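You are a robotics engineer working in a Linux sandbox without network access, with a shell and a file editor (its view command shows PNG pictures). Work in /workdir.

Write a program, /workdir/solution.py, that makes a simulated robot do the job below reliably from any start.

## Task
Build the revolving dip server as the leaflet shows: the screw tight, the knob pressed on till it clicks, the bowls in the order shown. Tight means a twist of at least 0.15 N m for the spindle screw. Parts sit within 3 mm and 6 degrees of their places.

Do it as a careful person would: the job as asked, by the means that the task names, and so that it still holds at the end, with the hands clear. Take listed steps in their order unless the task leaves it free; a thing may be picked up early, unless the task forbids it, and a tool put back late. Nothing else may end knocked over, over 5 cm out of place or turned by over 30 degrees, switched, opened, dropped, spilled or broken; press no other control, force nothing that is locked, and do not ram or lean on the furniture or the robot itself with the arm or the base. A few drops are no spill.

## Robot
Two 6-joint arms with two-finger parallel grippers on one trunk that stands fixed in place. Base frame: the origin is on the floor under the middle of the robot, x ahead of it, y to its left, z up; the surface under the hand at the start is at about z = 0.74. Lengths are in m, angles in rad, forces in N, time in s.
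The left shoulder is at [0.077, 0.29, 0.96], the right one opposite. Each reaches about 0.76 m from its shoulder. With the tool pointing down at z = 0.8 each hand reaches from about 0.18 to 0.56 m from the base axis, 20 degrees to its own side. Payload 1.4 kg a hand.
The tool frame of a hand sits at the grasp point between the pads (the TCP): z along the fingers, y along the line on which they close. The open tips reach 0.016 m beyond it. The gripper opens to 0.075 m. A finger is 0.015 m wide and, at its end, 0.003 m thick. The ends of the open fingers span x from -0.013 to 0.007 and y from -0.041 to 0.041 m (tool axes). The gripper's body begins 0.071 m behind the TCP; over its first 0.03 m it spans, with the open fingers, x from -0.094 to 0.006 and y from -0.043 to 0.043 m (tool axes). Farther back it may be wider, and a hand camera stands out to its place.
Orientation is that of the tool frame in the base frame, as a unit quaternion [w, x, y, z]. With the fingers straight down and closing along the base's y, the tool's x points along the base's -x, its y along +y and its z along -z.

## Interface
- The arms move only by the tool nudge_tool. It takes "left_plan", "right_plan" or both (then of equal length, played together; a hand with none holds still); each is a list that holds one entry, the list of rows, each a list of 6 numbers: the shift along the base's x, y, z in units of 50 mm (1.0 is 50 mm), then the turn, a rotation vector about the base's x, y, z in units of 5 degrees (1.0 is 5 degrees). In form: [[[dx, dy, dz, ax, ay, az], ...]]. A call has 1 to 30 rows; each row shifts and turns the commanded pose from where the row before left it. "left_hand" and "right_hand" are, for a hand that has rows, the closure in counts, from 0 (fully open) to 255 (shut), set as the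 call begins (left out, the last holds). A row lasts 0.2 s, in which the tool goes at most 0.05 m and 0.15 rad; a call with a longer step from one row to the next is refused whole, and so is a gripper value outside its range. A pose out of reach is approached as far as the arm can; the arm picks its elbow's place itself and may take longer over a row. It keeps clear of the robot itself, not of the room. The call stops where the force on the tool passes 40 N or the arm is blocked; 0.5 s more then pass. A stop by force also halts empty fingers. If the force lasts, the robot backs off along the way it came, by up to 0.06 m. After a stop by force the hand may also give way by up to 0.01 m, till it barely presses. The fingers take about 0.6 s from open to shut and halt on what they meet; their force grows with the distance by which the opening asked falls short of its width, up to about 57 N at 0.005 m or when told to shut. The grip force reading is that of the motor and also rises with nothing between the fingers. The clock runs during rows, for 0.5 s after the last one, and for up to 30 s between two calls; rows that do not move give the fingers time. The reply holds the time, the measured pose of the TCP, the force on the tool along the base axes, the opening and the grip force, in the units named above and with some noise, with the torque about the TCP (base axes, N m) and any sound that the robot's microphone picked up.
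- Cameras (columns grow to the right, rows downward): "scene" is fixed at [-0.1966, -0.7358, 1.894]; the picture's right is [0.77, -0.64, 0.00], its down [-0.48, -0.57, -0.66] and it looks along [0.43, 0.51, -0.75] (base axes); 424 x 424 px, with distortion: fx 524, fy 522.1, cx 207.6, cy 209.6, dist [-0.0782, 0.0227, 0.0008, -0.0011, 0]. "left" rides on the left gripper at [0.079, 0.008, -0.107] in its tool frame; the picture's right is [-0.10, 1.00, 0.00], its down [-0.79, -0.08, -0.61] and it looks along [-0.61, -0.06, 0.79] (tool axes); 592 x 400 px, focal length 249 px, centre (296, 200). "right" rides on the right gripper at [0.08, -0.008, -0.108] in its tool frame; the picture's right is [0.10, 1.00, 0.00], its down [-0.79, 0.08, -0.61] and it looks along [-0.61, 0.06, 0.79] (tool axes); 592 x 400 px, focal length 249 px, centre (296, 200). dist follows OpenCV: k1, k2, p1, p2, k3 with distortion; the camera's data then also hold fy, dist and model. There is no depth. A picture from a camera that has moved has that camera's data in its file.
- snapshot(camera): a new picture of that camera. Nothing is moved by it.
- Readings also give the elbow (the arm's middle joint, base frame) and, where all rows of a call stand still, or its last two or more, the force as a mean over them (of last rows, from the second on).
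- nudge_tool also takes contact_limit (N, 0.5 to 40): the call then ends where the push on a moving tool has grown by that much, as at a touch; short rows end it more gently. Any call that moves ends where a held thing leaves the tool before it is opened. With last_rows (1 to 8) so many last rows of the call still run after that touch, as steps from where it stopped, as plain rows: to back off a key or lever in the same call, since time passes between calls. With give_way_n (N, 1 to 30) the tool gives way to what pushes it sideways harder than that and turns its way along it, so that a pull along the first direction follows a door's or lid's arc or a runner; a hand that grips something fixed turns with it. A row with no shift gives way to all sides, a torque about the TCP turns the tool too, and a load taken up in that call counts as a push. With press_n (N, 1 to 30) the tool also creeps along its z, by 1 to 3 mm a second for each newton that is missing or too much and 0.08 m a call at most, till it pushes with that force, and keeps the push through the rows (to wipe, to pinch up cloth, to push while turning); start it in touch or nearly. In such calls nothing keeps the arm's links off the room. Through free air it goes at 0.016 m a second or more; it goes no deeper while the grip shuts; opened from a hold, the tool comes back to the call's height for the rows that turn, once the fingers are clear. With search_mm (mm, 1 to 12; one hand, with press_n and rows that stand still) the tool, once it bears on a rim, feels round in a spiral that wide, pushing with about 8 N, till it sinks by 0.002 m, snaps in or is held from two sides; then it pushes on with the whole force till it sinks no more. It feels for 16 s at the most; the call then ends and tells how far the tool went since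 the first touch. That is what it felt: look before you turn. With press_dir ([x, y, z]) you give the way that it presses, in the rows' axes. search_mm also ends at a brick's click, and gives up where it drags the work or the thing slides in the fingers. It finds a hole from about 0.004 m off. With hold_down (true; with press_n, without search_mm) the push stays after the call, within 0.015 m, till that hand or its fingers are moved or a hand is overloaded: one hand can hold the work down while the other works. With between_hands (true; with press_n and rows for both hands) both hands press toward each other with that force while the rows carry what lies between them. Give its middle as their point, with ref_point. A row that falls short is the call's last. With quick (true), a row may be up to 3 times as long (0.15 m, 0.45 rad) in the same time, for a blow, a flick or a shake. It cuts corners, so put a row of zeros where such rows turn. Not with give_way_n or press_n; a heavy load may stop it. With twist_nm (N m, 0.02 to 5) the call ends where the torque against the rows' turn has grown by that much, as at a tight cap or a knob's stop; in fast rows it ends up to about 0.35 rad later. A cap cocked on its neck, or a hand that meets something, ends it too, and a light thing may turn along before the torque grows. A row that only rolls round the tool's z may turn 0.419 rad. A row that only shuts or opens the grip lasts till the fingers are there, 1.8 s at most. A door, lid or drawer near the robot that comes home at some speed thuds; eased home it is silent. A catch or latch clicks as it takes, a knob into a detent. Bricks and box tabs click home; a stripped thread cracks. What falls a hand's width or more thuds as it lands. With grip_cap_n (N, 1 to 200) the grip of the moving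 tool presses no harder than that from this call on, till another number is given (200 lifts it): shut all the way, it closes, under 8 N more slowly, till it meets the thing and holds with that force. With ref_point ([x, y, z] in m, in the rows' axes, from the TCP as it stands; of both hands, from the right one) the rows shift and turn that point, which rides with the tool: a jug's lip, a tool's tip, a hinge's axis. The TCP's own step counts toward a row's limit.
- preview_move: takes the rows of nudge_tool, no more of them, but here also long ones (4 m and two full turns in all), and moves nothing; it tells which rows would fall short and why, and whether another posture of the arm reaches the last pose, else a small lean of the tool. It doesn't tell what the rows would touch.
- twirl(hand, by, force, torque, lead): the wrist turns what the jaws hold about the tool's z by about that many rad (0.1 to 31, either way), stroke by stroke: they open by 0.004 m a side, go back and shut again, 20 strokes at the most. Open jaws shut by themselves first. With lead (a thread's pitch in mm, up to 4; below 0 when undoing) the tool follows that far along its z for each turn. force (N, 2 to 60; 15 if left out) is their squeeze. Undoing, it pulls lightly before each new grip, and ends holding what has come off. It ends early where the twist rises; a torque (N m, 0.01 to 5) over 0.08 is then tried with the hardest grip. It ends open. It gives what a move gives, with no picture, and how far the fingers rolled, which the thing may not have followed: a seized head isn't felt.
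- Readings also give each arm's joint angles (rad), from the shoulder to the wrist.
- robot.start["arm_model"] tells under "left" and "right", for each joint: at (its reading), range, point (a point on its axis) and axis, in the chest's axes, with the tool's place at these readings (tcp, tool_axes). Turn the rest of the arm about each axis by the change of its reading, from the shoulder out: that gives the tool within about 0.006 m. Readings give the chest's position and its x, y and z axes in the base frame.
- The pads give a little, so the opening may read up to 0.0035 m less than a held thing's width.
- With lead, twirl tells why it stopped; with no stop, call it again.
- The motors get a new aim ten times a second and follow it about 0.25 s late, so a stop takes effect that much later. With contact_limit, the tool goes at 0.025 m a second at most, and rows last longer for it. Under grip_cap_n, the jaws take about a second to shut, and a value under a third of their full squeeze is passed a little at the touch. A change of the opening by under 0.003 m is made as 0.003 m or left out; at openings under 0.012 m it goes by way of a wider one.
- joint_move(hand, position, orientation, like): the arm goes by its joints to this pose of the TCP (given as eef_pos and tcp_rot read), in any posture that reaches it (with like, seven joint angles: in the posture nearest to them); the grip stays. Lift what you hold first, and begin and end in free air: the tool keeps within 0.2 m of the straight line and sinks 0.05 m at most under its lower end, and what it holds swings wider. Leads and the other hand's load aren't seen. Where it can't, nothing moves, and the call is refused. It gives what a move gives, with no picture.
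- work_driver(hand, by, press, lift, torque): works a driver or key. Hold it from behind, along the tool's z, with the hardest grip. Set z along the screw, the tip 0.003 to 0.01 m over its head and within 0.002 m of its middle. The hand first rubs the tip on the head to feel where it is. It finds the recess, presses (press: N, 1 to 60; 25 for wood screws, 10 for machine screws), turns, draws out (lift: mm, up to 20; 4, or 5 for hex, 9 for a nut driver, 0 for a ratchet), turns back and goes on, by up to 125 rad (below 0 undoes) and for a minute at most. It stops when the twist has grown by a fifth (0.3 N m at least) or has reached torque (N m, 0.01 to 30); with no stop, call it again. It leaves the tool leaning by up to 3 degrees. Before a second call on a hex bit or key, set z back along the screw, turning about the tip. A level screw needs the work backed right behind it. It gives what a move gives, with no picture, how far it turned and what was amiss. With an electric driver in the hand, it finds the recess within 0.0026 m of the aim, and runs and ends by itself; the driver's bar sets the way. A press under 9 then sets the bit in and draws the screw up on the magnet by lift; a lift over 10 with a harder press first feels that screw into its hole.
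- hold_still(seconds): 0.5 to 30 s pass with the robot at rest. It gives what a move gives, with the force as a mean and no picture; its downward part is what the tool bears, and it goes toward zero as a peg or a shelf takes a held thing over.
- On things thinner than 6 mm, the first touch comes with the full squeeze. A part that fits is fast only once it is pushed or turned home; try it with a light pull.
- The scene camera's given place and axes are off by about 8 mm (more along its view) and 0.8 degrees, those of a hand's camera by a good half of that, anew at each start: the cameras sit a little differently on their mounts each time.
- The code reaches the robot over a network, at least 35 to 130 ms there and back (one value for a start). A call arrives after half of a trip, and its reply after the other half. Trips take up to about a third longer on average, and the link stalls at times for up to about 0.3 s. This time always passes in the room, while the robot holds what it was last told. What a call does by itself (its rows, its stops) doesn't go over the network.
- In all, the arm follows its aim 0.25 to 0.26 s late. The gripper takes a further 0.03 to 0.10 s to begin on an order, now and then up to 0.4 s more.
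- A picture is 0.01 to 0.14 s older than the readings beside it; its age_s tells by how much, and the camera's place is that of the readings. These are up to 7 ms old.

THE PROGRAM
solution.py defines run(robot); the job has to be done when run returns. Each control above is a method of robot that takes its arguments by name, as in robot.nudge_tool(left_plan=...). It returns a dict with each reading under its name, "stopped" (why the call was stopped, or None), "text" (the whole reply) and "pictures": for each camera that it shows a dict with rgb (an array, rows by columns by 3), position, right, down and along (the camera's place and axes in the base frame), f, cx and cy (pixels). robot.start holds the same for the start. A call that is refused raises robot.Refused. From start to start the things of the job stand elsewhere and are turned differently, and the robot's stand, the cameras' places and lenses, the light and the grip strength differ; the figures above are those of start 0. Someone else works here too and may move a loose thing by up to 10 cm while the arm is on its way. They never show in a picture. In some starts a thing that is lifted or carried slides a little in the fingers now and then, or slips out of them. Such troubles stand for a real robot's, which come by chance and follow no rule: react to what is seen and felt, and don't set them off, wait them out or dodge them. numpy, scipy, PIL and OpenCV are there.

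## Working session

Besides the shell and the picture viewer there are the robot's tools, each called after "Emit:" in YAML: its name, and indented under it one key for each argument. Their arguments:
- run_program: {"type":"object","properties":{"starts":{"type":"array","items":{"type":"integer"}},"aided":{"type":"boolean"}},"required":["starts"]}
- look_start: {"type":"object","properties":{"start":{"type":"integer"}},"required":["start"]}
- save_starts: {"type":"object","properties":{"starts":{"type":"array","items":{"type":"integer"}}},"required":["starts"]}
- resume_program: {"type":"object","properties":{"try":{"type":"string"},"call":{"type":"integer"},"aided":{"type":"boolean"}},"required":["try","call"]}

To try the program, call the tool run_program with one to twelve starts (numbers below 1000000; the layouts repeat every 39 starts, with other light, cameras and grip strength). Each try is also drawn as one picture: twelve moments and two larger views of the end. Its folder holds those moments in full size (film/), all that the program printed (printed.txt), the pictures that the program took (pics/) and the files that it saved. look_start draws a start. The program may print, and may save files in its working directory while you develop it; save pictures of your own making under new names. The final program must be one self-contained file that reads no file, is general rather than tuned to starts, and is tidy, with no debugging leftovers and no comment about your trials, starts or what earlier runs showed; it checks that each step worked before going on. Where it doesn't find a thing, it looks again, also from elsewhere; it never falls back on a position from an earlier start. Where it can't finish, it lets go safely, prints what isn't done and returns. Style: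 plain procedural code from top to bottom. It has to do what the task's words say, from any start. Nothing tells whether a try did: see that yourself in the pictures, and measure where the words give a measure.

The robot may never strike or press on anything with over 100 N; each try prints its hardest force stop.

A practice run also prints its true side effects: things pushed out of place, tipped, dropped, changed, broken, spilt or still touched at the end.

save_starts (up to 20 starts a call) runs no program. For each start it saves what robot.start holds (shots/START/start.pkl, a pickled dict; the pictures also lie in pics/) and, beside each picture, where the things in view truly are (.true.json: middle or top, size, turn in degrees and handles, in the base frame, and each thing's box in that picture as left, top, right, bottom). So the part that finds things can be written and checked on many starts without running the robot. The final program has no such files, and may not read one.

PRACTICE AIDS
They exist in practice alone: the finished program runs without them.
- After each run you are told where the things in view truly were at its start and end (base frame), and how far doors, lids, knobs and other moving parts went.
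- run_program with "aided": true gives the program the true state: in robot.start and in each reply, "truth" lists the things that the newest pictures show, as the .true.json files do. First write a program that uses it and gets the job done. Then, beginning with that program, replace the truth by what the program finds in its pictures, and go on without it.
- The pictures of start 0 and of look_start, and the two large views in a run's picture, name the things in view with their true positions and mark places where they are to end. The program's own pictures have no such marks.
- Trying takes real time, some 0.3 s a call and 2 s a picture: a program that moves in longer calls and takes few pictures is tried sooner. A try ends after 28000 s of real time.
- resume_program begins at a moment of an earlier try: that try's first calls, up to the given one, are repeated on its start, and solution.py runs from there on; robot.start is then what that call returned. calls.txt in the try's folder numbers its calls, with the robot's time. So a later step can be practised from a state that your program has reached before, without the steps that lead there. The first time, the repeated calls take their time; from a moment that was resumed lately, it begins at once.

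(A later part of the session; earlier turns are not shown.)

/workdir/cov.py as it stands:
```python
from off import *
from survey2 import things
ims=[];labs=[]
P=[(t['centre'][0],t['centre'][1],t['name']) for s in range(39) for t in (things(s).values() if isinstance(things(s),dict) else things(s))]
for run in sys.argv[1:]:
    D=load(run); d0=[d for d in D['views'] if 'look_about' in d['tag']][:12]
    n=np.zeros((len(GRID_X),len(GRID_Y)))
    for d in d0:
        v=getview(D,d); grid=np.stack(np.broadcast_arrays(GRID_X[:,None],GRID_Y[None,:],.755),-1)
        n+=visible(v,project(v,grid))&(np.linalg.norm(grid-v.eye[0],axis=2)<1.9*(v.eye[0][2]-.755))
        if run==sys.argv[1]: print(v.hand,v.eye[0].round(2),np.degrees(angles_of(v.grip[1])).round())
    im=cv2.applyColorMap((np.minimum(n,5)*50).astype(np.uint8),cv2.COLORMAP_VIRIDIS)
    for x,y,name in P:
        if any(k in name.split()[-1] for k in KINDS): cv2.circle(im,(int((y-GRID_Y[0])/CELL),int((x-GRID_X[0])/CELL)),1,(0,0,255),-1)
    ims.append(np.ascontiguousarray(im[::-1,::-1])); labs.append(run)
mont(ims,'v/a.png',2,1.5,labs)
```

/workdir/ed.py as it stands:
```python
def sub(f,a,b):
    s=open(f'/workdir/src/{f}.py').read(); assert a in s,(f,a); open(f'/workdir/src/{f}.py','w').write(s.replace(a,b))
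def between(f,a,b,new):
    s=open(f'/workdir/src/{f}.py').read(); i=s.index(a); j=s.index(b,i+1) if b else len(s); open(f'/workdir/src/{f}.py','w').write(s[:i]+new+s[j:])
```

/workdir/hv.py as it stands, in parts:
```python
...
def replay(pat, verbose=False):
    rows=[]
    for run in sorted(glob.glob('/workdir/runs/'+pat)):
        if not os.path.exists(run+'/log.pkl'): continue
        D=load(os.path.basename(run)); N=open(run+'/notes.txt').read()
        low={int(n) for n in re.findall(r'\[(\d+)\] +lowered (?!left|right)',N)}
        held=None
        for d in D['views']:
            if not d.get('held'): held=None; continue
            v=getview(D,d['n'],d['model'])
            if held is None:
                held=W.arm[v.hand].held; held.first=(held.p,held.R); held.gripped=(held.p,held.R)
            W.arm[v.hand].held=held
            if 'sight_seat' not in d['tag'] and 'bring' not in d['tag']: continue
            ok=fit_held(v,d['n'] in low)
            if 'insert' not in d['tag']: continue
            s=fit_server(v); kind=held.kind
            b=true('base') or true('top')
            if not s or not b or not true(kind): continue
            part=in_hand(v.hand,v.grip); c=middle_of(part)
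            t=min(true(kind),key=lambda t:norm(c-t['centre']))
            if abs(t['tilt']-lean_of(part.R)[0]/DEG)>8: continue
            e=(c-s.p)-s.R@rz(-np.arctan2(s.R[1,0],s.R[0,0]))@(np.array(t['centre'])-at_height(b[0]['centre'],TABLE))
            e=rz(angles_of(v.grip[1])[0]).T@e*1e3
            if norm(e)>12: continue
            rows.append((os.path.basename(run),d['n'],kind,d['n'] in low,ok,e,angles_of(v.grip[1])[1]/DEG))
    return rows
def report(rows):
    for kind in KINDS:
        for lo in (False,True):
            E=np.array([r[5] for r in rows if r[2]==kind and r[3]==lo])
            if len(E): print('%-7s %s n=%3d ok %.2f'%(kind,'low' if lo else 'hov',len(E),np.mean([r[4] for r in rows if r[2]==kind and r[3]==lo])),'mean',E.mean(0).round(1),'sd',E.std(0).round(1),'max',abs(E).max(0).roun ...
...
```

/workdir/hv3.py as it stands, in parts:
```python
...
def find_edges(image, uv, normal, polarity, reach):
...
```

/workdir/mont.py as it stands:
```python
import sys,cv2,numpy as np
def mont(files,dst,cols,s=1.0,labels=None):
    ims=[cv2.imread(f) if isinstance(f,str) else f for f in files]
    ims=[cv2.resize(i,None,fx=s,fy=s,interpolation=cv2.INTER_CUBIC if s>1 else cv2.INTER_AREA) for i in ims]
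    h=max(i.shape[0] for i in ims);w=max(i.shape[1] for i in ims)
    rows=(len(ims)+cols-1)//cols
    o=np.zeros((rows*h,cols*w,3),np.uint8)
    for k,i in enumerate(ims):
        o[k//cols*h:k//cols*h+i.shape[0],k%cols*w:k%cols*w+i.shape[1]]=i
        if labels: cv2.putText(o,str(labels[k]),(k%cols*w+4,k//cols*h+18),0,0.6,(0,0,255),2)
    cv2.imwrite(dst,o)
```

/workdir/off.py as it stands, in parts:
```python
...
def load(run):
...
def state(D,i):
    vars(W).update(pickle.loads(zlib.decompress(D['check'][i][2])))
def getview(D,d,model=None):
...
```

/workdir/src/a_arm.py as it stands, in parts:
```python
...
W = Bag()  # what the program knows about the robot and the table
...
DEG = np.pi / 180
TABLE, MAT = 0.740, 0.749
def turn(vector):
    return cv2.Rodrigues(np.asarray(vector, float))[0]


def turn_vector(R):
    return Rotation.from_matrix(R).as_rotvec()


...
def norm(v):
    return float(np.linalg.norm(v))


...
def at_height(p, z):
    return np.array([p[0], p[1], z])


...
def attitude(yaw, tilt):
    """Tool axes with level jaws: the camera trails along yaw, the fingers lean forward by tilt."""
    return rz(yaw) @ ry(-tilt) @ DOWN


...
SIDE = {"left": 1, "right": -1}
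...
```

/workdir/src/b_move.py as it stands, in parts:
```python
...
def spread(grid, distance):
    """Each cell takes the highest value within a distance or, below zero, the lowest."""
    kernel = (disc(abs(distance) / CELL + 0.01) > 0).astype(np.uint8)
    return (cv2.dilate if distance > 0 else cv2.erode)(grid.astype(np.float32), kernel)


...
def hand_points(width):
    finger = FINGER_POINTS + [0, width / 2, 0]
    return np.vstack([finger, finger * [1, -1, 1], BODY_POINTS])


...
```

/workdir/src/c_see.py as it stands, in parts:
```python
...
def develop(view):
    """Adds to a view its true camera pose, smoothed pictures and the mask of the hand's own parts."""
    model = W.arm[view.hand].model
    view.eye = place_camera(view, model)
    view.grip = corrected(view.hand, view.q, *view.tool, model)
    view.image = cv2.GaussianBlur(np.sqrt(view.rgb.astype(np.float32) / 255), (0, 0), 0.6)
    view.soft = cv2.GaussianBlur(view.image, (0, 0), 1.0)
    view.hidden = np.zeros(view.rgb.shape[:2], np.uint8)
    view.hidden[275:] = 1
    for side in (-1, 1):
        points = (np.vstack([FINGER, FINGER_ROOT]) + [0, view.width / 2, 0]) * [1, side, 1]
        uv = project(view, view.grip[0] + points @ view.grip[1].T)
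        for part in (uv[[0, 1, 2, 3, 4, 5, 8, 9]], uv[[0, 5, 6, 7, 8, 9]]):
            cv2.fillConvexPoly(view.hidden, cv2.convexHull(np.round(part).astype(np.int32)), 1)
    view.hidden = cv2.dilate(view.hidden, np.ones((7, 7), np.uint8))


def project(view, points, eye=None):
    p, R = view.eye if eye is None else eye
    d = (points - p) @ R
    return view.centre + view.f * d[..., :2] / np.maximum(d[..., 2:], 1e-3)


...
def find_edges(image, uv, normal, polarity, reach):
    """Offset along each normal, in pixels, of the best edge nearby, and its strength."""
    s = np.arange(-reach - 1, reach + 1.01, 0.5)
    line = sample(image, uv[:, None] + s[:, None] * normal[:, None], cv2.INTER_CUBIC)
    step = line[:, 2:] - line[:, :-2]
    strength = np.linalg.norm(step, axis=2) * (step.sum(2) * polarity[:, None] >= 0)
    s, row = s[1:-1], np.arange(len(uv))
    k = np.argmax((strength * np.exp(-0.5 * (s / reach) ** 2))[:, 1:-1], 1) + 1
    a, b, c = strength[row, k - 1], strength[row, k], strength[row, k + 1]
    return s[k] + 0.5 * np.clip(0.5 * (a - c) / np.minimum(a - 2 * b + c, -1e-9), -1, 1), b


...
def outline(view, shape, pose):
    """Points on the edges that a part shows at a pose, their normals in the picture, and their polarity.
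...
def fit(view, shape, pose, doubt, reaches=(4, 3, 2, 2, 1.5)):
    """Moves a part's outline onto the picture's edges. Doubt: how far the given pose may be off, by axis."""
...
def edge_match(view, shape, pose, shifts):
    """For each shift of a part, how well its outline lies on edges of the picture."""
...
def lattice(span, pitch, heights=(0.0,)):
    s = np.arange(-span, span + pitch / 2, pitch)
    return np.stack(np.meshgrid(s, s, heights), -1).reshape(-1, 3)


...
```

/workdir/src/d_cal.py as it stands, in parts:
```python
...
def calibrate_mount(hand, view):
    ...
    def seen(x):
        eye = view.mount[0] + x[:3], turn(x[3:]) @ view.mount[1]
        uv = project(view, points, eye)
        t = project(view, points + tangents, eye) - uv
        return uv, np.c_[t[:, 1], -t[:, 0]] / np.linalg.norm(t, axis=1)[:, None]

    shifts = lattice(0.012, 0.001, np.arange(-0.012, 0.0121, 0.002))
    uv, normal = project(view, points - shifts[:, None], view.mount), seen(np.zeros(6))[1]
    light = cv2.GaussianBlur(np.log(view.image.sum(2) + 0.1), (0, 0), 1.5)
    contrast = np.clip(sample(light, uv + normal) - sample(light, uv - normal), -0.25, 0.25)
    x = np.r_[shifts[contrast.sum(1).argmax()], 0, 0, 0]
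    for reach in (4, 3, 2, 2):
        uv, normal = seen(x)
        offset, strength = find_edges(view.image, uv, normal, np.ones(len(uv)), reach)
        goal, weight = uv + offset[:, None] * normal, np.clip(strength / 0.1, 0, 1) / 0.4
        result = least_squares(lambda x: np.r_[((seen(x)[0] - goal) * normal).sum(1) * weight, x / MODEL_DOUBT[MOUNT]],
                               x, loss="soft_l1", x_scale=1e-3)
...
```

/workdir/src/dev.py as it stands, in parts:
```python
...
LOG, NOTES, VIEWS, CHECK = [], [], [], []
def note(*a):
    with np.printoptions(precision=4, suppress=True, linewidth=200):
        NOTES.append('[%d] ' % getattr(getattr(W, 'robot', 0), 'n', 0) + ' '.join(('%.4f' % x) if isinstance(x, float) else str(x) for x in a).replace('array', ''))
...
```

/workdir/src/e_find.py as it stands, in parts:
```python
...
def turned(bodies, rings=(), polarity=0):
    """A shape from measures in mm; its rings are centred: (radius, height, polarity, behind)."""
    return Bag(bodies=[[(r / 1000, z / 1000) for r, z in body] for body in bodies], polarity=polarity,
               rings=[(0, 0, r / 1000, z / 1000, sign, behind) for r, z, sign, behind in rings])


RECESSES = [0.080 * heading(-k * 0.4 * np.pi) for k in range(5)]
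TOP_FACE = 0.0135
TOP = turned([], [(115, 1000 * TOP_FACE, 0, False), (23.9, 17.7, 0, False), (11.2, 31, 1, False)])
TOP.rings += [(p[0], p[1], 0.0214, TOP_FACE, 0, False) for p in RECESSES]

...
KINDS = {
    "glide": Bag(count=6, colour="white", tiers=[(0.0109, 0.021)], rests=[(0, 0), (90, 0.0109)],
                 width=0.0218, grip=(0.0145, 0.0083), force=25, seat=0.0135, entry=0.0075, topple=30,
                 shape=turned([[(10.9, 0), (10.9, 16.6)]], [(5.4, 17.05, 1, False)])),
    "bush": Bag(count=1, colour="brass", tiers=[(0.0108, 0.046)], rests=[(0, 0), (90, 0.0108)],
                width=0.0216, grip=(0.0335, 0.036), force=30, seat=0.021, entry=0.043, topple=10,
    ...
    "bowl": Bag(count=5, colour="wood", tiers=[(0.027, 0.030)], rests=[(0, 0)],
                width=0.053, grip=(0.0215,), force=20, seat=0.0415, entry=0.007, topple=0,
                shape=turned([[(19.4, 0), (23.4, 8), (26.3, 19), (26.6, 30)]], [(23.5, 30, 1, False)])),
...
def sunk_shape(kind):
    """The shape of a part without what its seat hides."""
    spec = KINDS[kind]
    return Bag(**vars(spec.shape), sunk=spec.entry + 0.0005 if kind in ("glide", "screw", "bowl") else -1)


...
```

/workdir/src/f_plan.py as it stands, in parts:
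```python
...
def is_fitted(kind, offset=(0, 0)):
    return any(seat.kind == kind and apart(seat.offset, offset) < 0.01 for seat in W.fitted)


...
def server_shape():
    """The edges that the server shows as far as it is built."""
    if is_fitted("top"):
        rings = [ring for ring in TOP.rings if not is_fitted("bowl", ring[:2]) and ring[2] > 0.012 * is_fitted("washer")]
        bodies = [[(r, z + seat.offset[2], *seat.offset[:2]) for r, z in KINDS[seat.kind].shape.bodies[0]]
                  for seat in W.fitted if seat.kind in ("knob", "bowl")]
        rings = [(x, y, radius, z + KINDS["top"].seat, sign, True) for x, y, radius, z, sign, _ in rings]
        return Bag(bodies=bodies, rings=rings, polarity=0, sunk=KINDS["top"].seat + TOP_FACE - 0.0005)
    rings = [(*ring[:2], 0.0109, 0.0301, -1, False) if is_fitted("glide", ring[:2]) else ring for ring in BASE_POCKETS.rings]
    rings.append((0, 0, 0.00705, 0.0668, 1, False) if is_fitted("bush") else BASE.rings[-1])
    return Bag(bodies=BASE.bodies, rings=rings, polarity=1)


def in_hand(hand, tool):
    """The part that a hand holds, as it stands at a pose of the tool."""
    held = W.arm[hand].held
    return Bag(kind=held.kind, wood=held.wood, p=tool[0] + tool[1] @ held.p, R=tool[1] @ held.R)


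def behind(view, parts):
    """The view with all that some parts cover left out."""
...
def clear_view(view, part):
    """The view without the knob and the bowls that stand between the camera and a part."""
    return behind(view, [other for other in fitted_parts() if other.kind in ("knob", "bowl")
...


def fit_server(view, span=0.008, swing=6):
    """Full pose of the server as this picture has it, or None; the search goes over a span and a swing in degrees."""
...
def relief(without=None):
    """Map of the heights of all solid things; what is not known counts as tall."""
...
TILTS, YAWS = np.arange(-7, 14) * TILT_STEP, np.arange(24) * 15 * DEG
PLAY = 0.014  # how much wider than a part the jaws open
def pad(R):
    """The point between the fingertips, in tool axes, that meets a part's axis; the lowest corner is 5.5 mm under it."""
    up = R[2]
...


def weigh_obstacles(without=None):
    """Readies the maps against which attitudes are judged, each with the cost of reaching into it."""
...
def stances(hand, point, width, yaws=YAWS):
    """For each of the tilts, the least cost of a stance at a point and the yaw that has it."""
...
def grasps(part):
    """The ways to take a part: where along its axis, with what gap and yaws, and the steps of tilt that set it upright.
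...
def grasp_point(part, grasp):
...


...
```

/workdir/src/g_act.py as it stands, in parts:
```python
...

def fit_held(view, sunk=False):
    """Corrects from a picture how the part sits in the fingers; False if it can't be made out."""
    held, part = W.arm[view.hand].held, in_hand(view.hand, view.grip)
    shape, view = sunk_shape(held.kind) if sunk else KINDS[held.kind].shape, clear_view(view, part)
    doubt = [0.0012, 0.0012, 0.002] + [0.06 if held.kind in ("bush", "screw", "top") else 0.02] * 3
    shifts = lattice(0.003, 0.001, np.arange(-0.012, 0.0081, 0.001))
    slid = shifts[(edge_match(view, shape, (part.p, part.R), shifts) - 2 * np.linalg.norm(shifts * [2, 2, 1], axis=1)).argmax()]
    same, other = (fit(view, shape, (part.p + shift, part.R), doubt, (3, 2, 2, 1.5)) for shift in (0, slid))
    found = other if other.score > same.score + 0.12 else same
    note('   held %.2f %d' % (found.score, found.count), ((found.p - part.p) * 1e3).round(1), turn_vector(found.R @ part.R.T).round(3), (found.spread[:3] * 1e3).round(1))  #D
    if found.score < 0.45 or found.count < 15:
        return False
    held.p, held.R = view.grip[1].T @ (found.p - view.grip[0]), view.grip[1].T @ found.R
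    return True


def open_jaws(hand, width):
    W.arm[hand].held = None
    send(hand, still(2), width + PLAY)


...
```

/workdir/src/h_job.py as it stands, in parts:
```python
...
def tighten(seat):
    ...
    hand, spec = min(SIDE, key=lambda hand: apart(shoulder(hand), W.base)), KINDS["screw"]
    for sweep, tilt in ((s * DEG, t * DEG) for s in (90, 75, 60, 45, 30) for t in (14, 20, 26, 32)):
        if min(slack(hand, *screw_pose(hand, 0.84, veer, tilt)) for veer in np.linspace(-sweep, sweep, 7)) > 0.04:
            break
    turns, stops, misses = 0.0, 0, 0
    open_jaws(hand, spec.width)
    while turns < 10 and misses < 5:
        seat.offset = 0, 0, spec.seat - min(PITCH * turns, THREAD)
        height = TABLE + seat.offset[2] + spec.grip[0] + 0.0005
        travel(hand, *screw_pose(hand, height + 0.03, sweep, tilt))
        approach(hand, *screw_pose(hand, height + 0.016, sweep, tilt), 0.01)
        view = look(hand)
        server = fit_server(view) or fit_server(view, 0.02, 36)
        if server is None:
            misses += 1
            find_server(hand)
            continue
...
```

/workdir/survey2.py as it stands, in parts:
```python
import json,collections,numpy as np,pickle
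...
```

View /workdir/v/a.png

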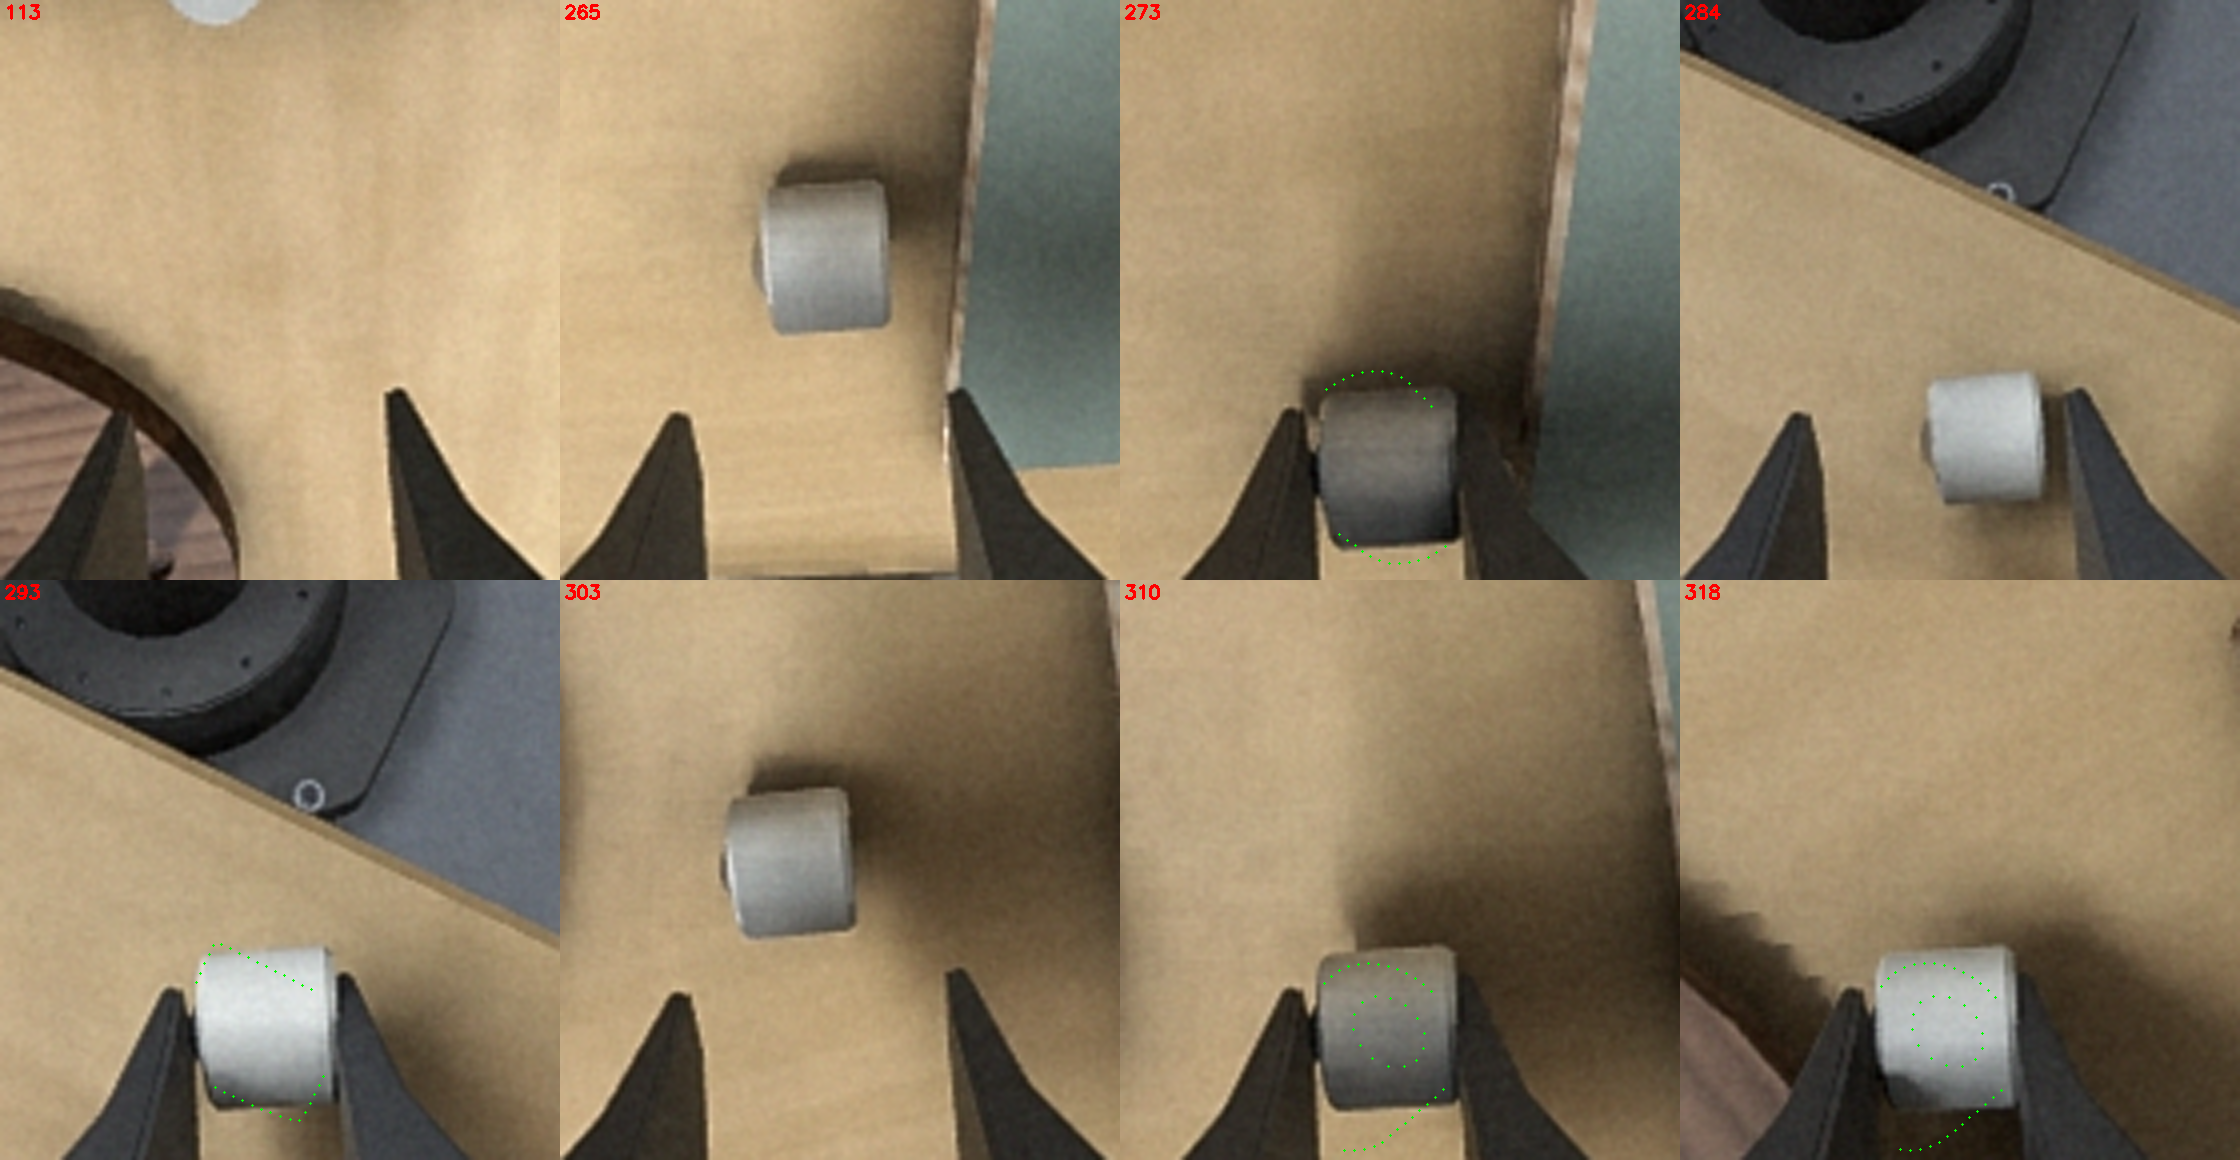

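```bash
cd /workdir && cat pl.py | head -30; python3 - <<'EOF'
from off import *
D=load('021_start3'); state(D,9)
s=[p for p in W.loose if p.kind=='screw'][0]
weigh_obstacles(s)
for hand in SIDE:
  for g in grasps(s):
    c,y=stances(hand,grasp_point(s,g),g.width,g.yaws)
    if np.isfinite(c).any():
        print(hand,g.steps,np.degrees(g.yaws).round(),[(int(round(t/DEG)),round(x),round((grasp_point(s,g)-attitude(y0,t)@pad(attitude(y0,t))+hand_points(g.width+PLAY)@attitude(y0,t).T)[:,0].min(),3)) for t,x,y0 in zip(TILTS,c,y) if x<np.inf])
h=relief(); im=cv2.applyColorMap(np.clip((h-.735)*2200,0,255).astype(np.uint8),cv2.COLORMAP_TURBO); im[W.clutter&(h<.755)]=128
im=cv2.resize(np.ascontiguousarray(im[:200,:300][::-1,::-1]),None,fx=3,fy=3,interpolation=cv2.INTER_NEAREST)
v=getview(D,609); a=cv2.resize(v.rgb[...,::-1],None,fx=1.5,fy=1.5)
mont([im,a],'v/a.png',2,1.0,['map','609'])
EOF
```

```text
from off import *
import time
S=pickle.load(open('v/stock.pkl','rb'))
for r,blob in S.items():
    if sys.argv[1:] and r.split('start')[1] not in sys.argv[1:]: continue
    vars(W).update(pickle.loads(zlib.decompress(blob))); W.robot=Bag(n=0); W.barred=[]; t0=time.time()
    room = elbow_room((W.bare & (W.ground < TABLE + 0.001)) | near(W.base, 0.112))
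    apart_from_tall = elbow_room((relief() < 0.772) | near(W.base, 0.105))
    goals = [W.base + shift for shift in lattice(0.18, 0.005) if cell(apart_from_tall, W.base + shift) > 0.125 and cell(room, np.linspace(W.base, W.base + shift, 20)).min() > 0.105]
    goal = min(goals + [W.base], key=lambda p: out_of_reach(p) + 0.1 * apart(p, W.base))
    print(r,W.base.round(3),goal.round(3),len(goals),'%.3f %.3f'%(out_of_reach(W.base),out_of_reach(goal)))
    if out_of_reach(W.base)-out_of_reach(goal)>.04: W.bare|=near(W.base,.112); W.base=goal
    out=[]
    for seat in [seat_for('glide',p) for p in POCKETS]+[seat_for(k) for k in ('bush','top','washer','screw','knob')]+[seat_for('bowl',p,w) for p,w in zip(RECESSES,WOODS)]:
        for k in range(4):
            m=best_move([p for p in W.loose if p.kind==seat.kind and p.wood==seat.wood],seat)
            if m is None: out.append(seat.kind+' NONE'); break
            if m.cost>9 or m.goal: out.append('%s %s %.0f %s%s'%(seat.kind,m.hand[0],m.cost,np.degrees([wrap(angles_of(m.take)[0]-bearing(m.hand,m.loose.p)),angles_of(m.take)[1],angles_of(m.put)[1]]).round().astype(int),'>%s%s'%(m.goal.p[:2].round(2),'L'*int(lies(m.goal))) if m.goal else ''))
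            W.loose=[p for p in W.loose if p is not m.loose]
            if not m.goal: break
            W.loose.append(Bag(wood=seat.wood,**vars(m.goal)))
        W.fitted.append(seat)
    print('  ','; '.join(out),'%.0fs'%(time.time()-t0))
left None [-48.] [(35, 17, np.float64(0.121)), (40, 14, np.float64(0.118)), (45, 18, np.float64(0.116)), (50, 35, np.float64(0.115)), (55, 36, np.float64(0.115))]
right None [-48.] [(20, 8, np.float64(0.133)), (25, 11, np.float64(0.129)), (30, 15, np.float64(0.124)), (50, 40, np.float64(0.115)), (55, 38, np.float64(0.115))]
right 16 [42.] [(20, 14, np.float64(0.131))]
```

View /workdir/v/a.png

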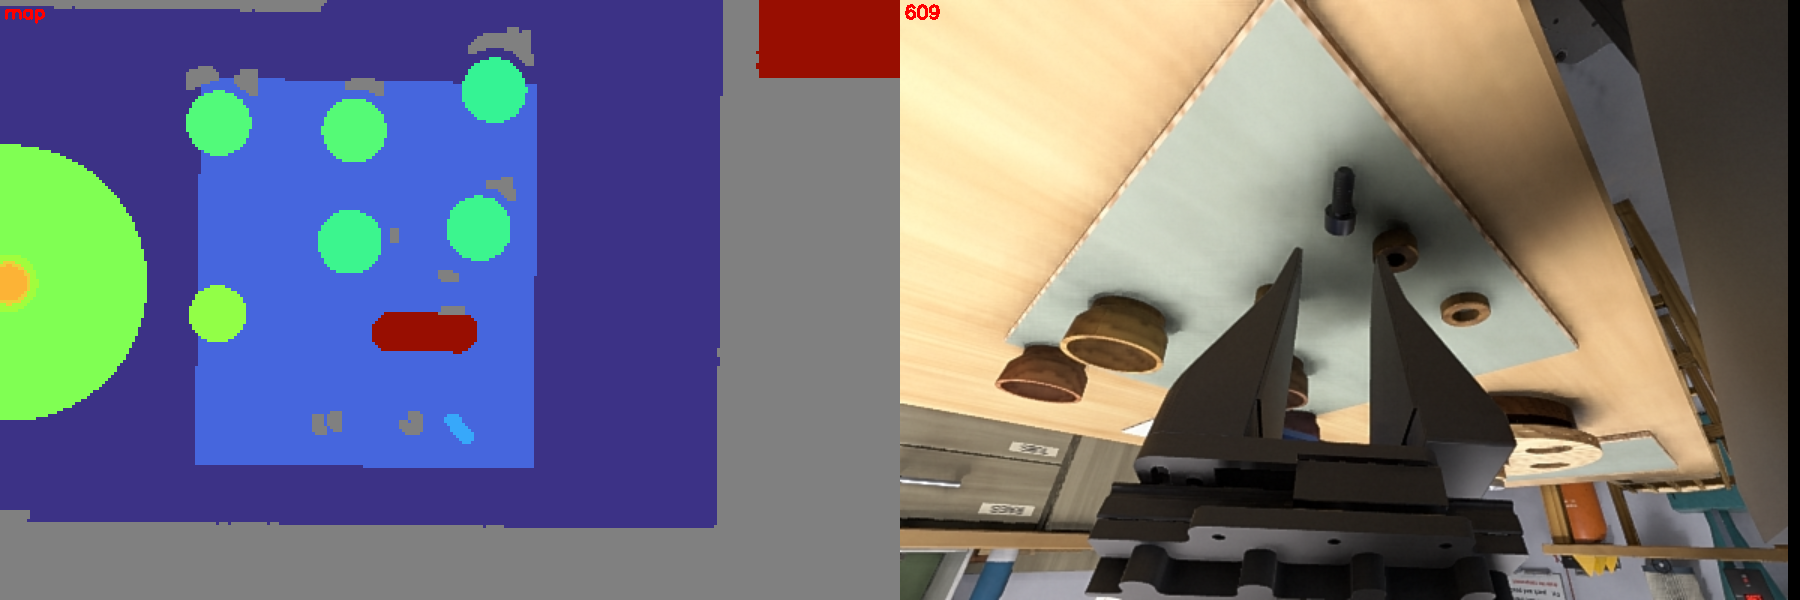

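```bash
cd /workdir && L=$(grep -n "===== .* top" runs/021_start21/notes.txt | cut -d: -f1); tail -n +$L runs/021_start21/notes.txt | grep -v "spare\|wood\|stock" | head -32 | cut -c1-190; for r in 021_start3 021_start34 020_start0; do L=$(grep -n "===== .* top" runs/$r/notes.txt | cut -d: -f1); echo $r; tail -n +$L runs/$r/notes.txt | awk '/=====/ && NR>1 {exit} {print}' | grep -v "approach\|refind\|grasp" | cut -c1-150; done
```

```text
[347] ===== 7 top t=481
[347] move top left 4.6 [0.617 0.359 0.749] [ -0.  30. -45.  30.] None
[351]    approach [ 1.1  0.1 -0.4]
[353]    refind top err [18.7  9.1 -2.6] tilt 0 0 z [0.749, 0.78]
[354]    approach [0.8 0.1 0. ]
[357]    shut left [613.5 361.3 784.3] F [0.2, 0.1, 1.8] w 0.0348 gf 52.7000
[357]    grasp [ 0.6 -0.2 -0.3]
[360]    held 0.47 169 [ 0.5 -0.3  0.4] [-0.006 -0.012 -0.007] [0.1 0.1 0.1]
[360]    lifted top err [19.3  8.7 -1.3] tilt 1 4 z [0.749, 0.787]
[362]    approach [-11.1   1.7 -14.3]
[363]    approach [-2.6 -0.1 -0.6]
[365]    held 0.45 159 [ 0.2 -0.2  0.2] [-0.003  0.001 -0.004] [0.1 0.1 0.1]
[365]    server 0.88 15 [-0.5  3.2 -0. ] [ 0.004 -0.005  0.105] [1.3 2.6 1.7]
[365]    server 0.20 5 [-16.7 -17.5   0.3] [ 0.001  0.    -0.041] [1.3 2.6 1.6]
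[368]    server 0.00 0 [0. 0. 0.] [0. 0. 0.] [3. 3. 3.]
[368]    server 0.00 0 [-120. -120.    0.] [0. 0. 0.] [3. 3. 3.]
[371]    server 0.00 0 [0. 0. 0.] [0. 0. 0.] [3. 3. 3.]
[371]    server 0.00 0 [-120. -120.    0.] [0. 0. 0.] [3. 3. 3.]
[374]    server 0.00 0 [0. 0. 0.] [0. 0. 0.] [3. 3. 3.]
[374]    server 0.00 0 [-120. -120.    0.] [0. 0. 0.] [3. 3. 3.]
[374] NOT IN top
[379] ! None ['heard: thud']
[380] SEARCH top
[383]    server 0.90 239 [1.9 1.8 1.2] [-0.     0.009  0.002] [0.1 0.1 0.2]
[420] NO WAY top []
[420] SEARCH top
[423]    server 0.66 184 [-1.  -2.6  0.1] [-0.002  0.011 -0.001] [0.1 0.1 0.2]
[423]    server 0.66 186 [ 0.  -0.   0.1] [-0.002  0.011  0.   ] [0.1 0.1 0.2]
[460] move top left 13.4 [0.706 0.427 0.749] [ 15.  50. -30.  50.] None
[463]    approach [ 9.4 -2.4 20.4]
[464]    approach [ 1.6 -1.2  2.8]
[466]    refind top NONE
021_start3
[407] ===== 7 top t=544
[407] move top left 0.2 [0.458 0.484 0.749] [ 30.   5. -30.   5.] None
[418]    shut left [458.6 486.4 786.5] F [-1.4, -0.6, 2.4] w 0.0348 gf 49.4000
[421]    held 0.82 271 [1.6 0.7 0.1] [ 0.004 -0.014  0.006] [0.  0.  0.1]
[421]    lifted top err [-0.1 -0.9 -0.3] tilt 2 2 z [0.756, 0.799]
[425]    held 0.83 275 [ 0.1  0.2 -0.6] [-0.    -0.001 -0.001] [0.  0.  0.1]
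[425]    server 0.77 102 [ 1.4 -0.2 -0.3] [ 0.007 -0.011  0.019] [0.1 0.6 0.5]
[431]    held 0.82 272 [-0.2 -0.1 -0. ] [ 0.    -0.002  0.001] [0.1 0.  0.1]
[431]    server 0.00 0 [0. 0. 0.] [0. 0. 0.] [3. 3. 3.]
[431]    server 0.00 0 [-20. -20.   0.] [0. 0. 0.] [3. 3. 3.]
[431]    hover top err [-3.9 -0.1 -0.5] tilt 0 0 z [0.815, 0.848] believed [-0.5 -1.1 39.6] true [-0.7 -2.8 40.1]
[435]    lowered left [363.8  88.9 813.6] F [0.8, -0.3, -0.5] w 0.0348 gf 49.9000
[437]    held 0.81 270 [-0.   0.1  0.4] [-0.001 -0.002 -0.001] [0.1 0.  0.1]
[437]    server 0.00 0 [0. 0. 0.] [0. 0. 0.] [3. 3. 3.]
[437]    server 0.00 0 [-20. -20.   0.] [0. 0. 0.] [3. 3. 3.]
[437]    lowered top err [-3.4 -0.9 -1.1] tilt 0 0 z [0.775, 0.807] believed [ 0.1  0.1 -1. ] true [-0.6 -0.8  0.1]
[441]    server 0.81 289 [-0.3  0.2 -1.5] [-0.003 -0.001  0.   ] [0.1 0.1 0.1]
[441]    released top err [-3.4 -0.9 -1.1] tilt 0 0 z [0.775, 0.806]
021_start34
[404] ===== 7 top t=574
[404] move top left 3.9 [0.61  0.335 0.749] [ -0.  25. -30.  25.] None
[414]    shut left [606.  338.4 785.2] F [-2.0, 0.5, 2.3] w 0.0354 gf 55.4000
[417]    held 0.73 219 [ 2.   0.4 -0.3] [ 0.008 -0.032  0.009] [0.1 0.  0. ]
[417]    lifted top err [ 8.3  2.8 -0.4] tilt 3 3 z [0.748, 0.793]
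[422]    held 0.75 224 [0.  0.2 0.3] [ 0.002 -0.002  0.001] [0. 0. 0.]
[422]    server 0.78 49 [ 1.6 -0.8  0.5] [ 0.009 -0.011  0.011] [0.3 1.8 1.5]
[427]    held 0.76 225 [-0.  0. -0.] [-0.002  0.001 -0.001] [0.1 0.  0. ]
[427]    server 0.00 0 [0. 0. 0.] [0. 0. 0.] [3. 3. 3.]
[427]    server 0.00 0 [-20. -20.   0.] [0. 0. 0.] [3. 3. 3.]
[427]    hover top err [9.2 2.  0.1] tilt 1 1 z [0.812, 0.847] believed [ 0.8  0.3 37.4] true [ 1.5 -1.5 37.3]
[431]    lowered left [439.7   9.3 814. ] F [-0.5, 0.4, 0.0] w 0.0352 gf 54.0000
[433]    held 0.51 152 [ 0.1 -0.5 -1.3] [-0.001  0.007 -0.001] [0.1 0.1 0.1]
[433]    server 0.00 0 [0. 0. 0.] [0. 0. 0.] [3. 3. 3.]
[433]    server 0.00 0 [-20. -20.   0.] [0. 0. 0.] [3. 3. 3.]
[433]    lowered top err [ 9.5  0.7 -0.2] tilt 0 0 z [0.774, 0.808] believed [ 1.   1.  -0.9] true [ 0.4  0.4 -0.7]
[437]    server 0.26 80 [ -6.8 -11.8   0.8] [-0.012  0.007  0.219] [0.2 0.1 0.1]
[437]    released top err [ 9.5  0.7 -0.2] tilt 0 0 z [0.775, 0.806]
[440]    server 0.80 292 [-0.6  1.4 -1.7] [-0.001  0.002  0.062] [0.1 0.1 0.1]
020_start0tail: invalid number of lines: ‘+’
```

```bash
cd /workdir
python3 - <<'EOF'
from ed import *
sub('c_see','''    view.image = cv2.GaussianBlur(np.sqrt(view.rgb.astype(np.float32) / 255), (0, 0), 0.6)
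    view.soft = cv2.GaussianBlur(view.image, (0, 0), 1.0)''','''    view.image = cv2.GaussianBlur(view.rgb.astype(np.float32) / 255, (0, 0), 0.6)
    view.soft = cv2.GaussianBlur(np.sqrt(view.image), (0, 0), 1.0)''')
sub('c_see','''    step = line[:, 2:] - line[:, :-2]
''','''    step = (line[:, 2:] - line[:, :-2]) / np.sqrt(4 * abs(line.mean(1, keepdims=True)) + 0.01)
''')
sub('d_cal','np.log(view.image.sum(2) + 0.1), (0, 0), 1.5)','np.log(view.soft.sum(2) + 0.1), (0, 0), 1.1)')
between('g_act','def fit_held','def open_jaws','''def fit_held(view, sunk=False):
    """Corrects from a picture how the part sits in the fingers; it is more likely to slide down than sideways."""
    held, part = W.arm[view.hand].held, in_hand(view.hand, view.grip)
    shape, view = sunk_shape(held.kind) if sunk else KINDS[held.kind].shape, clear_view(view, part)
    start = at_height(view.grip[0] + view.grip[1] @ held.pinch - held.along * part.R[:, 2], part.p[2])
    doubt = [0.0011, 0.0011, 0.0025] + [0.06 if held.kind in ("bush", "screw", "top") else 0.02] * 3
    shifts = lattice(0.003, 0.001, np.arange(-0.012, 0.0081, 0.001))
    slid = shifts[(edge_match(view, shape, (start, part.R), shifts) - 2 * np.linalg.norm(shifts * [2, 2, 1], axis=1)).argmax()]
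    same, other = (fit(view, shape, (start + shift, part.R), doubt, (3, 2, 2, 1.5)) for shift in (0, slid))
    found = other if other.score > same.score + 0.12 else same
    note('   held %.2f %d' % (found.score, found.count), ((found.p - part.p) * 1e3).round(1), turn_vector(found.R @ part.R.T).round(3), (found.spread[:3] * 1e3).round(1))  #D
    if found.score > 0.45 and found.count >= 15:
        held.p, held.R = view.grip[1].T @ (found.p - view.grip[0]), view.grip[1].T @ found.R


''')
s=open('hv.py').read()
s=s.replace("held.gripped=(held.p,held.R)","held.along=getattr(held,'along',KINDS[held.kind].grip[0]); held.pinch=getattr(held,'pinch',held.p+held.along*held.R[:,2])").replace("ok=fit_held(v,d['n'] in low)","p0=held.p; fit_held(v,d['n'] in low); ok=held.p is not p0")
open('hv.py','w').write(s)
EOF
python3 hv.py '02[01]*'; cat > sz.py <<'EOF'
# height of the server as fitted, with and without the top
from off import *
for run in sys.argv[1:]:
    D=load(run); Z={}
    for d in D['views']:
        if d['n']<105 or d.get('base') is None or not any(k in d['tag'] for k in ('insert','tighten','bring')): continue
        v=getview(D,d['n'],d['model']); f=fit_server(v)
        if f and f.count>150: Z.setdefault((v.hand,is_fitted('top')),[]).append([(f.p[2]-TABLE)*1e3,f.score])
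    for k,z in sorted(Z.items()): print(run,k,len(z),np.mean(z,0).round(2),np.std(z,0).round(2))
EOF
python3 sz.py 021_start3 021_start34 019_start22
```

```text
glide   hov n= 51 ok 1.00 mean [-0.4  0.   0.8] sd [0.8 0.6 0.7] max [2.  1.4 2.3]
glide   low n= 39 ok 0.92 mean [-0.4  0.   0.2] sd [0.8 0.6 0.8] max [1.7 1.6 2.4]
bush    hov n=  6 ok 1.00 mean [-0.6  0.6 -0.6] sd [0.8 0.4 0.9] max [2.1 1.2 1.8]
bush    low n=  6 ok 1.00 mean [-0.3  0.4 -0.7] sd [0.9 0.2 1.4] max [1.6 0.8 2.8]
washer  hov n= 19 ok 1.00 mean [-1.  -0.5  2.1] sd [3.1 0.5 2.4] max [5.4 1.4 5.6]
washer  low n= 13 ok 1.00 mean [-1.1 -0.4  1.8] sd [2.7 0.5 2.2] max [5.4 1.3 5.2]
screw   hov n= 17 ok 0.00 mean [1.8 0.  5.7] sd [1.1 0.5 1. ] max [2.8 1.  6.8]
screw   low n=  9 ok 0.00 mean [ 1.3 -0.   5.8] sd [1.3 0.5 1.2] max [2.4 1.1 6.7]
bowl    hov n= 25 ok 1.00 mean [-0.3 -0.2  0.7] sd [1.2 0.6 0.8] max [2.2 1.7 2.3]
bowl    low n= 14 ok 1.00 mean [-0.7 -0.9  0.7] sd [1.1 1.2 1. ] max [2.8 3.5 2.5]
021_start3 ('left', False) 9 [0.39 0.78] [0.33 0.06]
021_start3 ('left', True) 1 [-1.38  0.81] [0. 0.]
021_start3 ('right', True) 31 [-1.99  0.81] [0.34 0.03]
021_start34 ('left', False) 2 [0.73 0.77] [0.28 0.  ]
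021_start34 ('left', True) 1 [-0.9   0.73] [0. 0.]
021_start34 ('right', True) 73 [-1.68  0.8 ] [0.61 0.08]
019_start22 ('left', False) 2 [0.31 0.81] [0.51 0.04]
019_start22 ('left', True) 22 [-1.6   0.75] [0.58 0.08]
019_start22 ('right', True) 18 [-1.78  0.73] [0.55 0.06]
```

```bash
cd /workdir && cat > tg.py <<'EOF'
# bundle fit of the top's rings
from off import *
obs=[]
for run in ('021_start3','021_start34','019_start22'):
    D=load(run); k=0
    for d in D['views']:
        if d['n']<105 or d.get('base') is None: continue
        v=getview(D,d['n'],d['model'])
        if not is_fitted('top') or is_fitted('knob'): continue
        k+=1
        if k%4: continue
        f=fit_server(v)
        if not f or f.count<200: continue
        v=behind(v,[in_hand(v.hand,v.grip)] if W.arm[v.hand].held else []); o=[]
        for i,ring in enumerate(TOP.rings):
            if i==2 and is_fitted('washer'): continue
            x,y,r,z,sg,_=ring; sh=Bag(bodies=[],rings=[(x,y,r,z+.035,sg,False)],polarity=0)
            P,n,pol=outline(v,sh,(f.p,f.R))
            if len(P)<5: continue
            uv=project(v,P); off,s=find_edges(v.image,uv,n,pol,2); ok=s>.03
            L=(P-f.p)@f.R; a=np.arctan2(L[:,1]-y,L[:,0]-x)
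            o.append((min(i,3),np.array([x,y]),a[ok],(uv+off[:,None]*n)[ok],n[ok]))
        obs.append((v,f,o))
print(len(obs))
g0=np.array([.115,.0135,.0239,.0177,.0112,.031,.0214,.0135,1.0])
def res(x):
    g=x[:9]; out=[]
    for j,(v,f,o) in enumerate(obs):
        e=x[9+6*j:15+6*j]; p=f.p+e[:3]; R=turn(e[3:])@f.R
        for i,c,a,uv,n in o:
            P=np.c_[c[0]*g[8]+g[2*i]*np.cos(a),c[1]*g[8]+g[2*i]*np.sin(a),np.full(len(a),g[2*i+1]+.035)]
            out.append(((project(v,p+P@R.T)-uv)*n).sum(1)/.4)
        out.append([(p[2]-TABLE-.0004)/.0003])
    return np.concatenate(out)
r=least_squares(res,np.r_[g0,np.zeros(6*len(obs))],loss='cauchy',x_scale=1e-3,max_nfev=15)
print((r.x[:8]*1e3).round(2),r.x[8]*80,np.median(abs(r.fun))*.4,np.median(abs(res(np.r_[g0,np.zeros(6*len(obs))])))*.4, r.x[9:].reshape(-1,6).mean(0)*1e3)
EOF
time python3 tg.py
```

```text
26
[116.18   9.86  24.14  14.88  12.15  29.3   21.85   9.52] 81.0452277159651 0.1700338055294457 0.25591191649437595 [0.3435 0.6693 1.978  0.1942 0.1109 0.1396]
real	0m18.424s
user	0m19.926s
sys	0m0.430s
```

```bash
cd /workdir && python3 - <<'EOF'
from ed import *
sub('e_find','TOP_FACE = 0.0135','TOP_FACE = 0.012')
sub('e_find','(23.9, 17.7, 0, False), (11.2, 31, 1, False)','(23.9, 16.9, 0, False), (12, 31, 1, False)')
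sub('e_find','0.0214, TOP_FACE, 0','0.0216, TOP_FACE - 0.0003, 0')
sub('e_find','seat=0.0415, entry=0.007','seat=0.0415, entry=0.006')
sub('f_plan','ring[2] > 0.012 * is_fitted("washer")','ring[2] > 0.015 * is_fitted("washer")')
sub('f_plan','TOP_FACE - 0.0005)','TOP_FACE - 0.001)')
sub('h_job','spec.grip[0] + 0.0005','spec.grip[0] - 0.0015')
EOF
python3 sz.py 021_start3 021_start34; python3 hv.py '02[01]*' | grep -v glide; python3 - <<'EOF'
import pickle,numpy as np
for r in pickle.load(open('/workdir/v/hv.pkl','rb')):
    if r[2]=='washer' and not r[3] and r[1] in (462,474,502,528,557,589,460): print(r[0],r[1],r[5].round(1))
EOF
```

```text
021_start3 ('left', False) 9 [0.39 0.78] [0.33 0.06]
021_start3 ('left', True) 1 [0.16 0.83] [0. 0.]
021_start3 ('right', True) 31 [-0.36  0.89] [0.33 0.02]
021_start34 ('left', False) 2 [0.73 0.77] [0.28 0.  ]
021_start34 ('left', True) 1 [0.78 0.8 ] [0. 0.]
021_start34 ('right', True) 87 [-0.53  0.83] [0.73 0.07]
bush    hov n=  6 ok 1.00 mean [-0.6  0.6 -0.6] sd [0.8 0.4 0.9] max [2.1 1.2 1.8]
bush    low n=  6 ok 1.00 mean [-0.3  0.4 -0.7] sd [0.9 0.2 1.4] max [1.6 0.8 2.8]
washer  hov n= 19 ok 1.00 mean [-0.9 -0.5  0.4] sd [3.  0.5 2.4] max [5.3 1.5 4. ]
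washer  low n= 13 ok 1.00 mean [-1.  -0.5  0.2] sd [2.7 0.5 2.2] max [5.4 1.4 3.6]
screw   hov n= 17 ok 0.00 mean [1.8 0.  4.2] sd [1.1 0.5 1. ] max [2.9 1.  5.2]
screw   low n=  9 ok 0.00 mean [ 1.4 -0.1  4.3] sd [1.3 0.5 1.2] max [2.4 1.1 5.2]
bowl    hov n= 25 ok 1.00 mean [-0.9 -0.   0.3] sd [0.9 0.4 0.6] max [2.6 0.8 1.3]
bowl    low n= 14 ok 1.00 mean [-1.8 -0.1  0.8] sd [1.1 0.6 0.4] max [3.7 1.6 1.5]
021_start3 462 [ 1.7 -0.2 -1.1]
021_start3 474 [ 1.9 -0.  -1.5]
021_start3 502 [ 1.2 -0.7 -1. ]
021_start3 528 [ 0.8 -0.4 -1.4]
021_start3 557 [-5.1 -1.1  3.1]
021_start3 589 [-4.7 -0.7  4. ]
021_start34 460 [ 2.5 -0.1 -1.5]
```

```bash
cd /workdir && cat > hv4.py <<'EOF'
import hv
from off import *
for r,h,db in ((14.4,4.0,.2),(14.2,4.2,.4),(14.0,4.2,.6)):
    KINDS['washer'].shape=turned([[(r, 8.9), (r, 9)]], [(h, 9, 1, False)])
    KINDS['bowl'].shape=turned([[(19.4+db, 0), (23.4+db, 8), (26.3+db, 19), (26.6+db, 30)]], [(23.5+db, 30, 1, False)])
    rows=hv.replay('0[12][19]_start[23]*'); N=[float(n.split()[2]) for n in NOTES if 'held' in n]; NOTES.clear()
    print(r,db,np.mean(N),[(x[1],x[5].round(1)) for x in rows if x[2]=='washer' and x[1] in (489,462,502,557,589,460) and not x[3]])
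    hv.report([x for x in rows if x[2]=='bowl' and '021' in x[0]])
EOF
python3 hv4.py | sed 's/array//g'
```

```text
14.4 0.2 0.695 [(489, ([0.5, 0.8, 0.1])), (462, ([ 1.7, -0.2, -1. ])), (502, ([ 1.3, -0.7, -1. ])), (557, ([-5.3, -1.1,  3.2])), (589, ([-4.7, -0.7,  4. ])), (460, ([ 2.3, -0.1, -1.3]))]
bowl    hov n= 25 ok 1.00 mean [-0.5  0.   0.1] sd [0.9 0.4 0.6] max [2.3 0.7 1.1]
bowl    low n= 14 ok 1.00 mean [-1.6 -0.1  0.7] sd [1.1 0.6 0.4] max [3.2 1.4 1.3]
14.2 0.4 0.6970935960591134 [(489, ([ 1.3,  0.9, -0.1])), (462, ([ 1.4, -0.2, -0.6])), (502, ([ 1.2, -0.6, -0.9])), (557, ([-5.3, -1.1,  3.3])), (589, ([-4.7, -0.8,  4. ])), (460, ([ 2. , -0.2, -1.1]))]
bowl    hov n= 25 ok 1.00 mean [-0.1  0.1  0.1] sd [0.8 0.3 0.6] max [1.9 0.7 1.1]
bowl    low n= 14 ok 1.00 mean [-1.2 -0.2  0.6] sd [1.6 0.7 0.4] max [3.2 1.4 1.2]
14.0 0.6 0.6965517241379311 [(489, ([ 1.2,  0.9, -0. ])), (462, ([ 1.5, -0.3, -0.6])), (502, ([ 1.3, -0.7, -0.8])), (557, ([-5.5, -1.1,  3.5])), (589, ([-4.7, -0.7,  4.1])), (460, ([ 1.7, -0.2, -0.7]))]
bowl    hov n= 25 ok 1.00 mean [ 0.2  0.1 -0. ] sd [0.8 0.3 0.5] max [1.8 0.7 1. ]
bowl    low n= 13 ok 1.00 mean [-0.5 -0.7  0.3] sd [2.2 1.4 0.7] max [4.6 4.7 1.6]
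```

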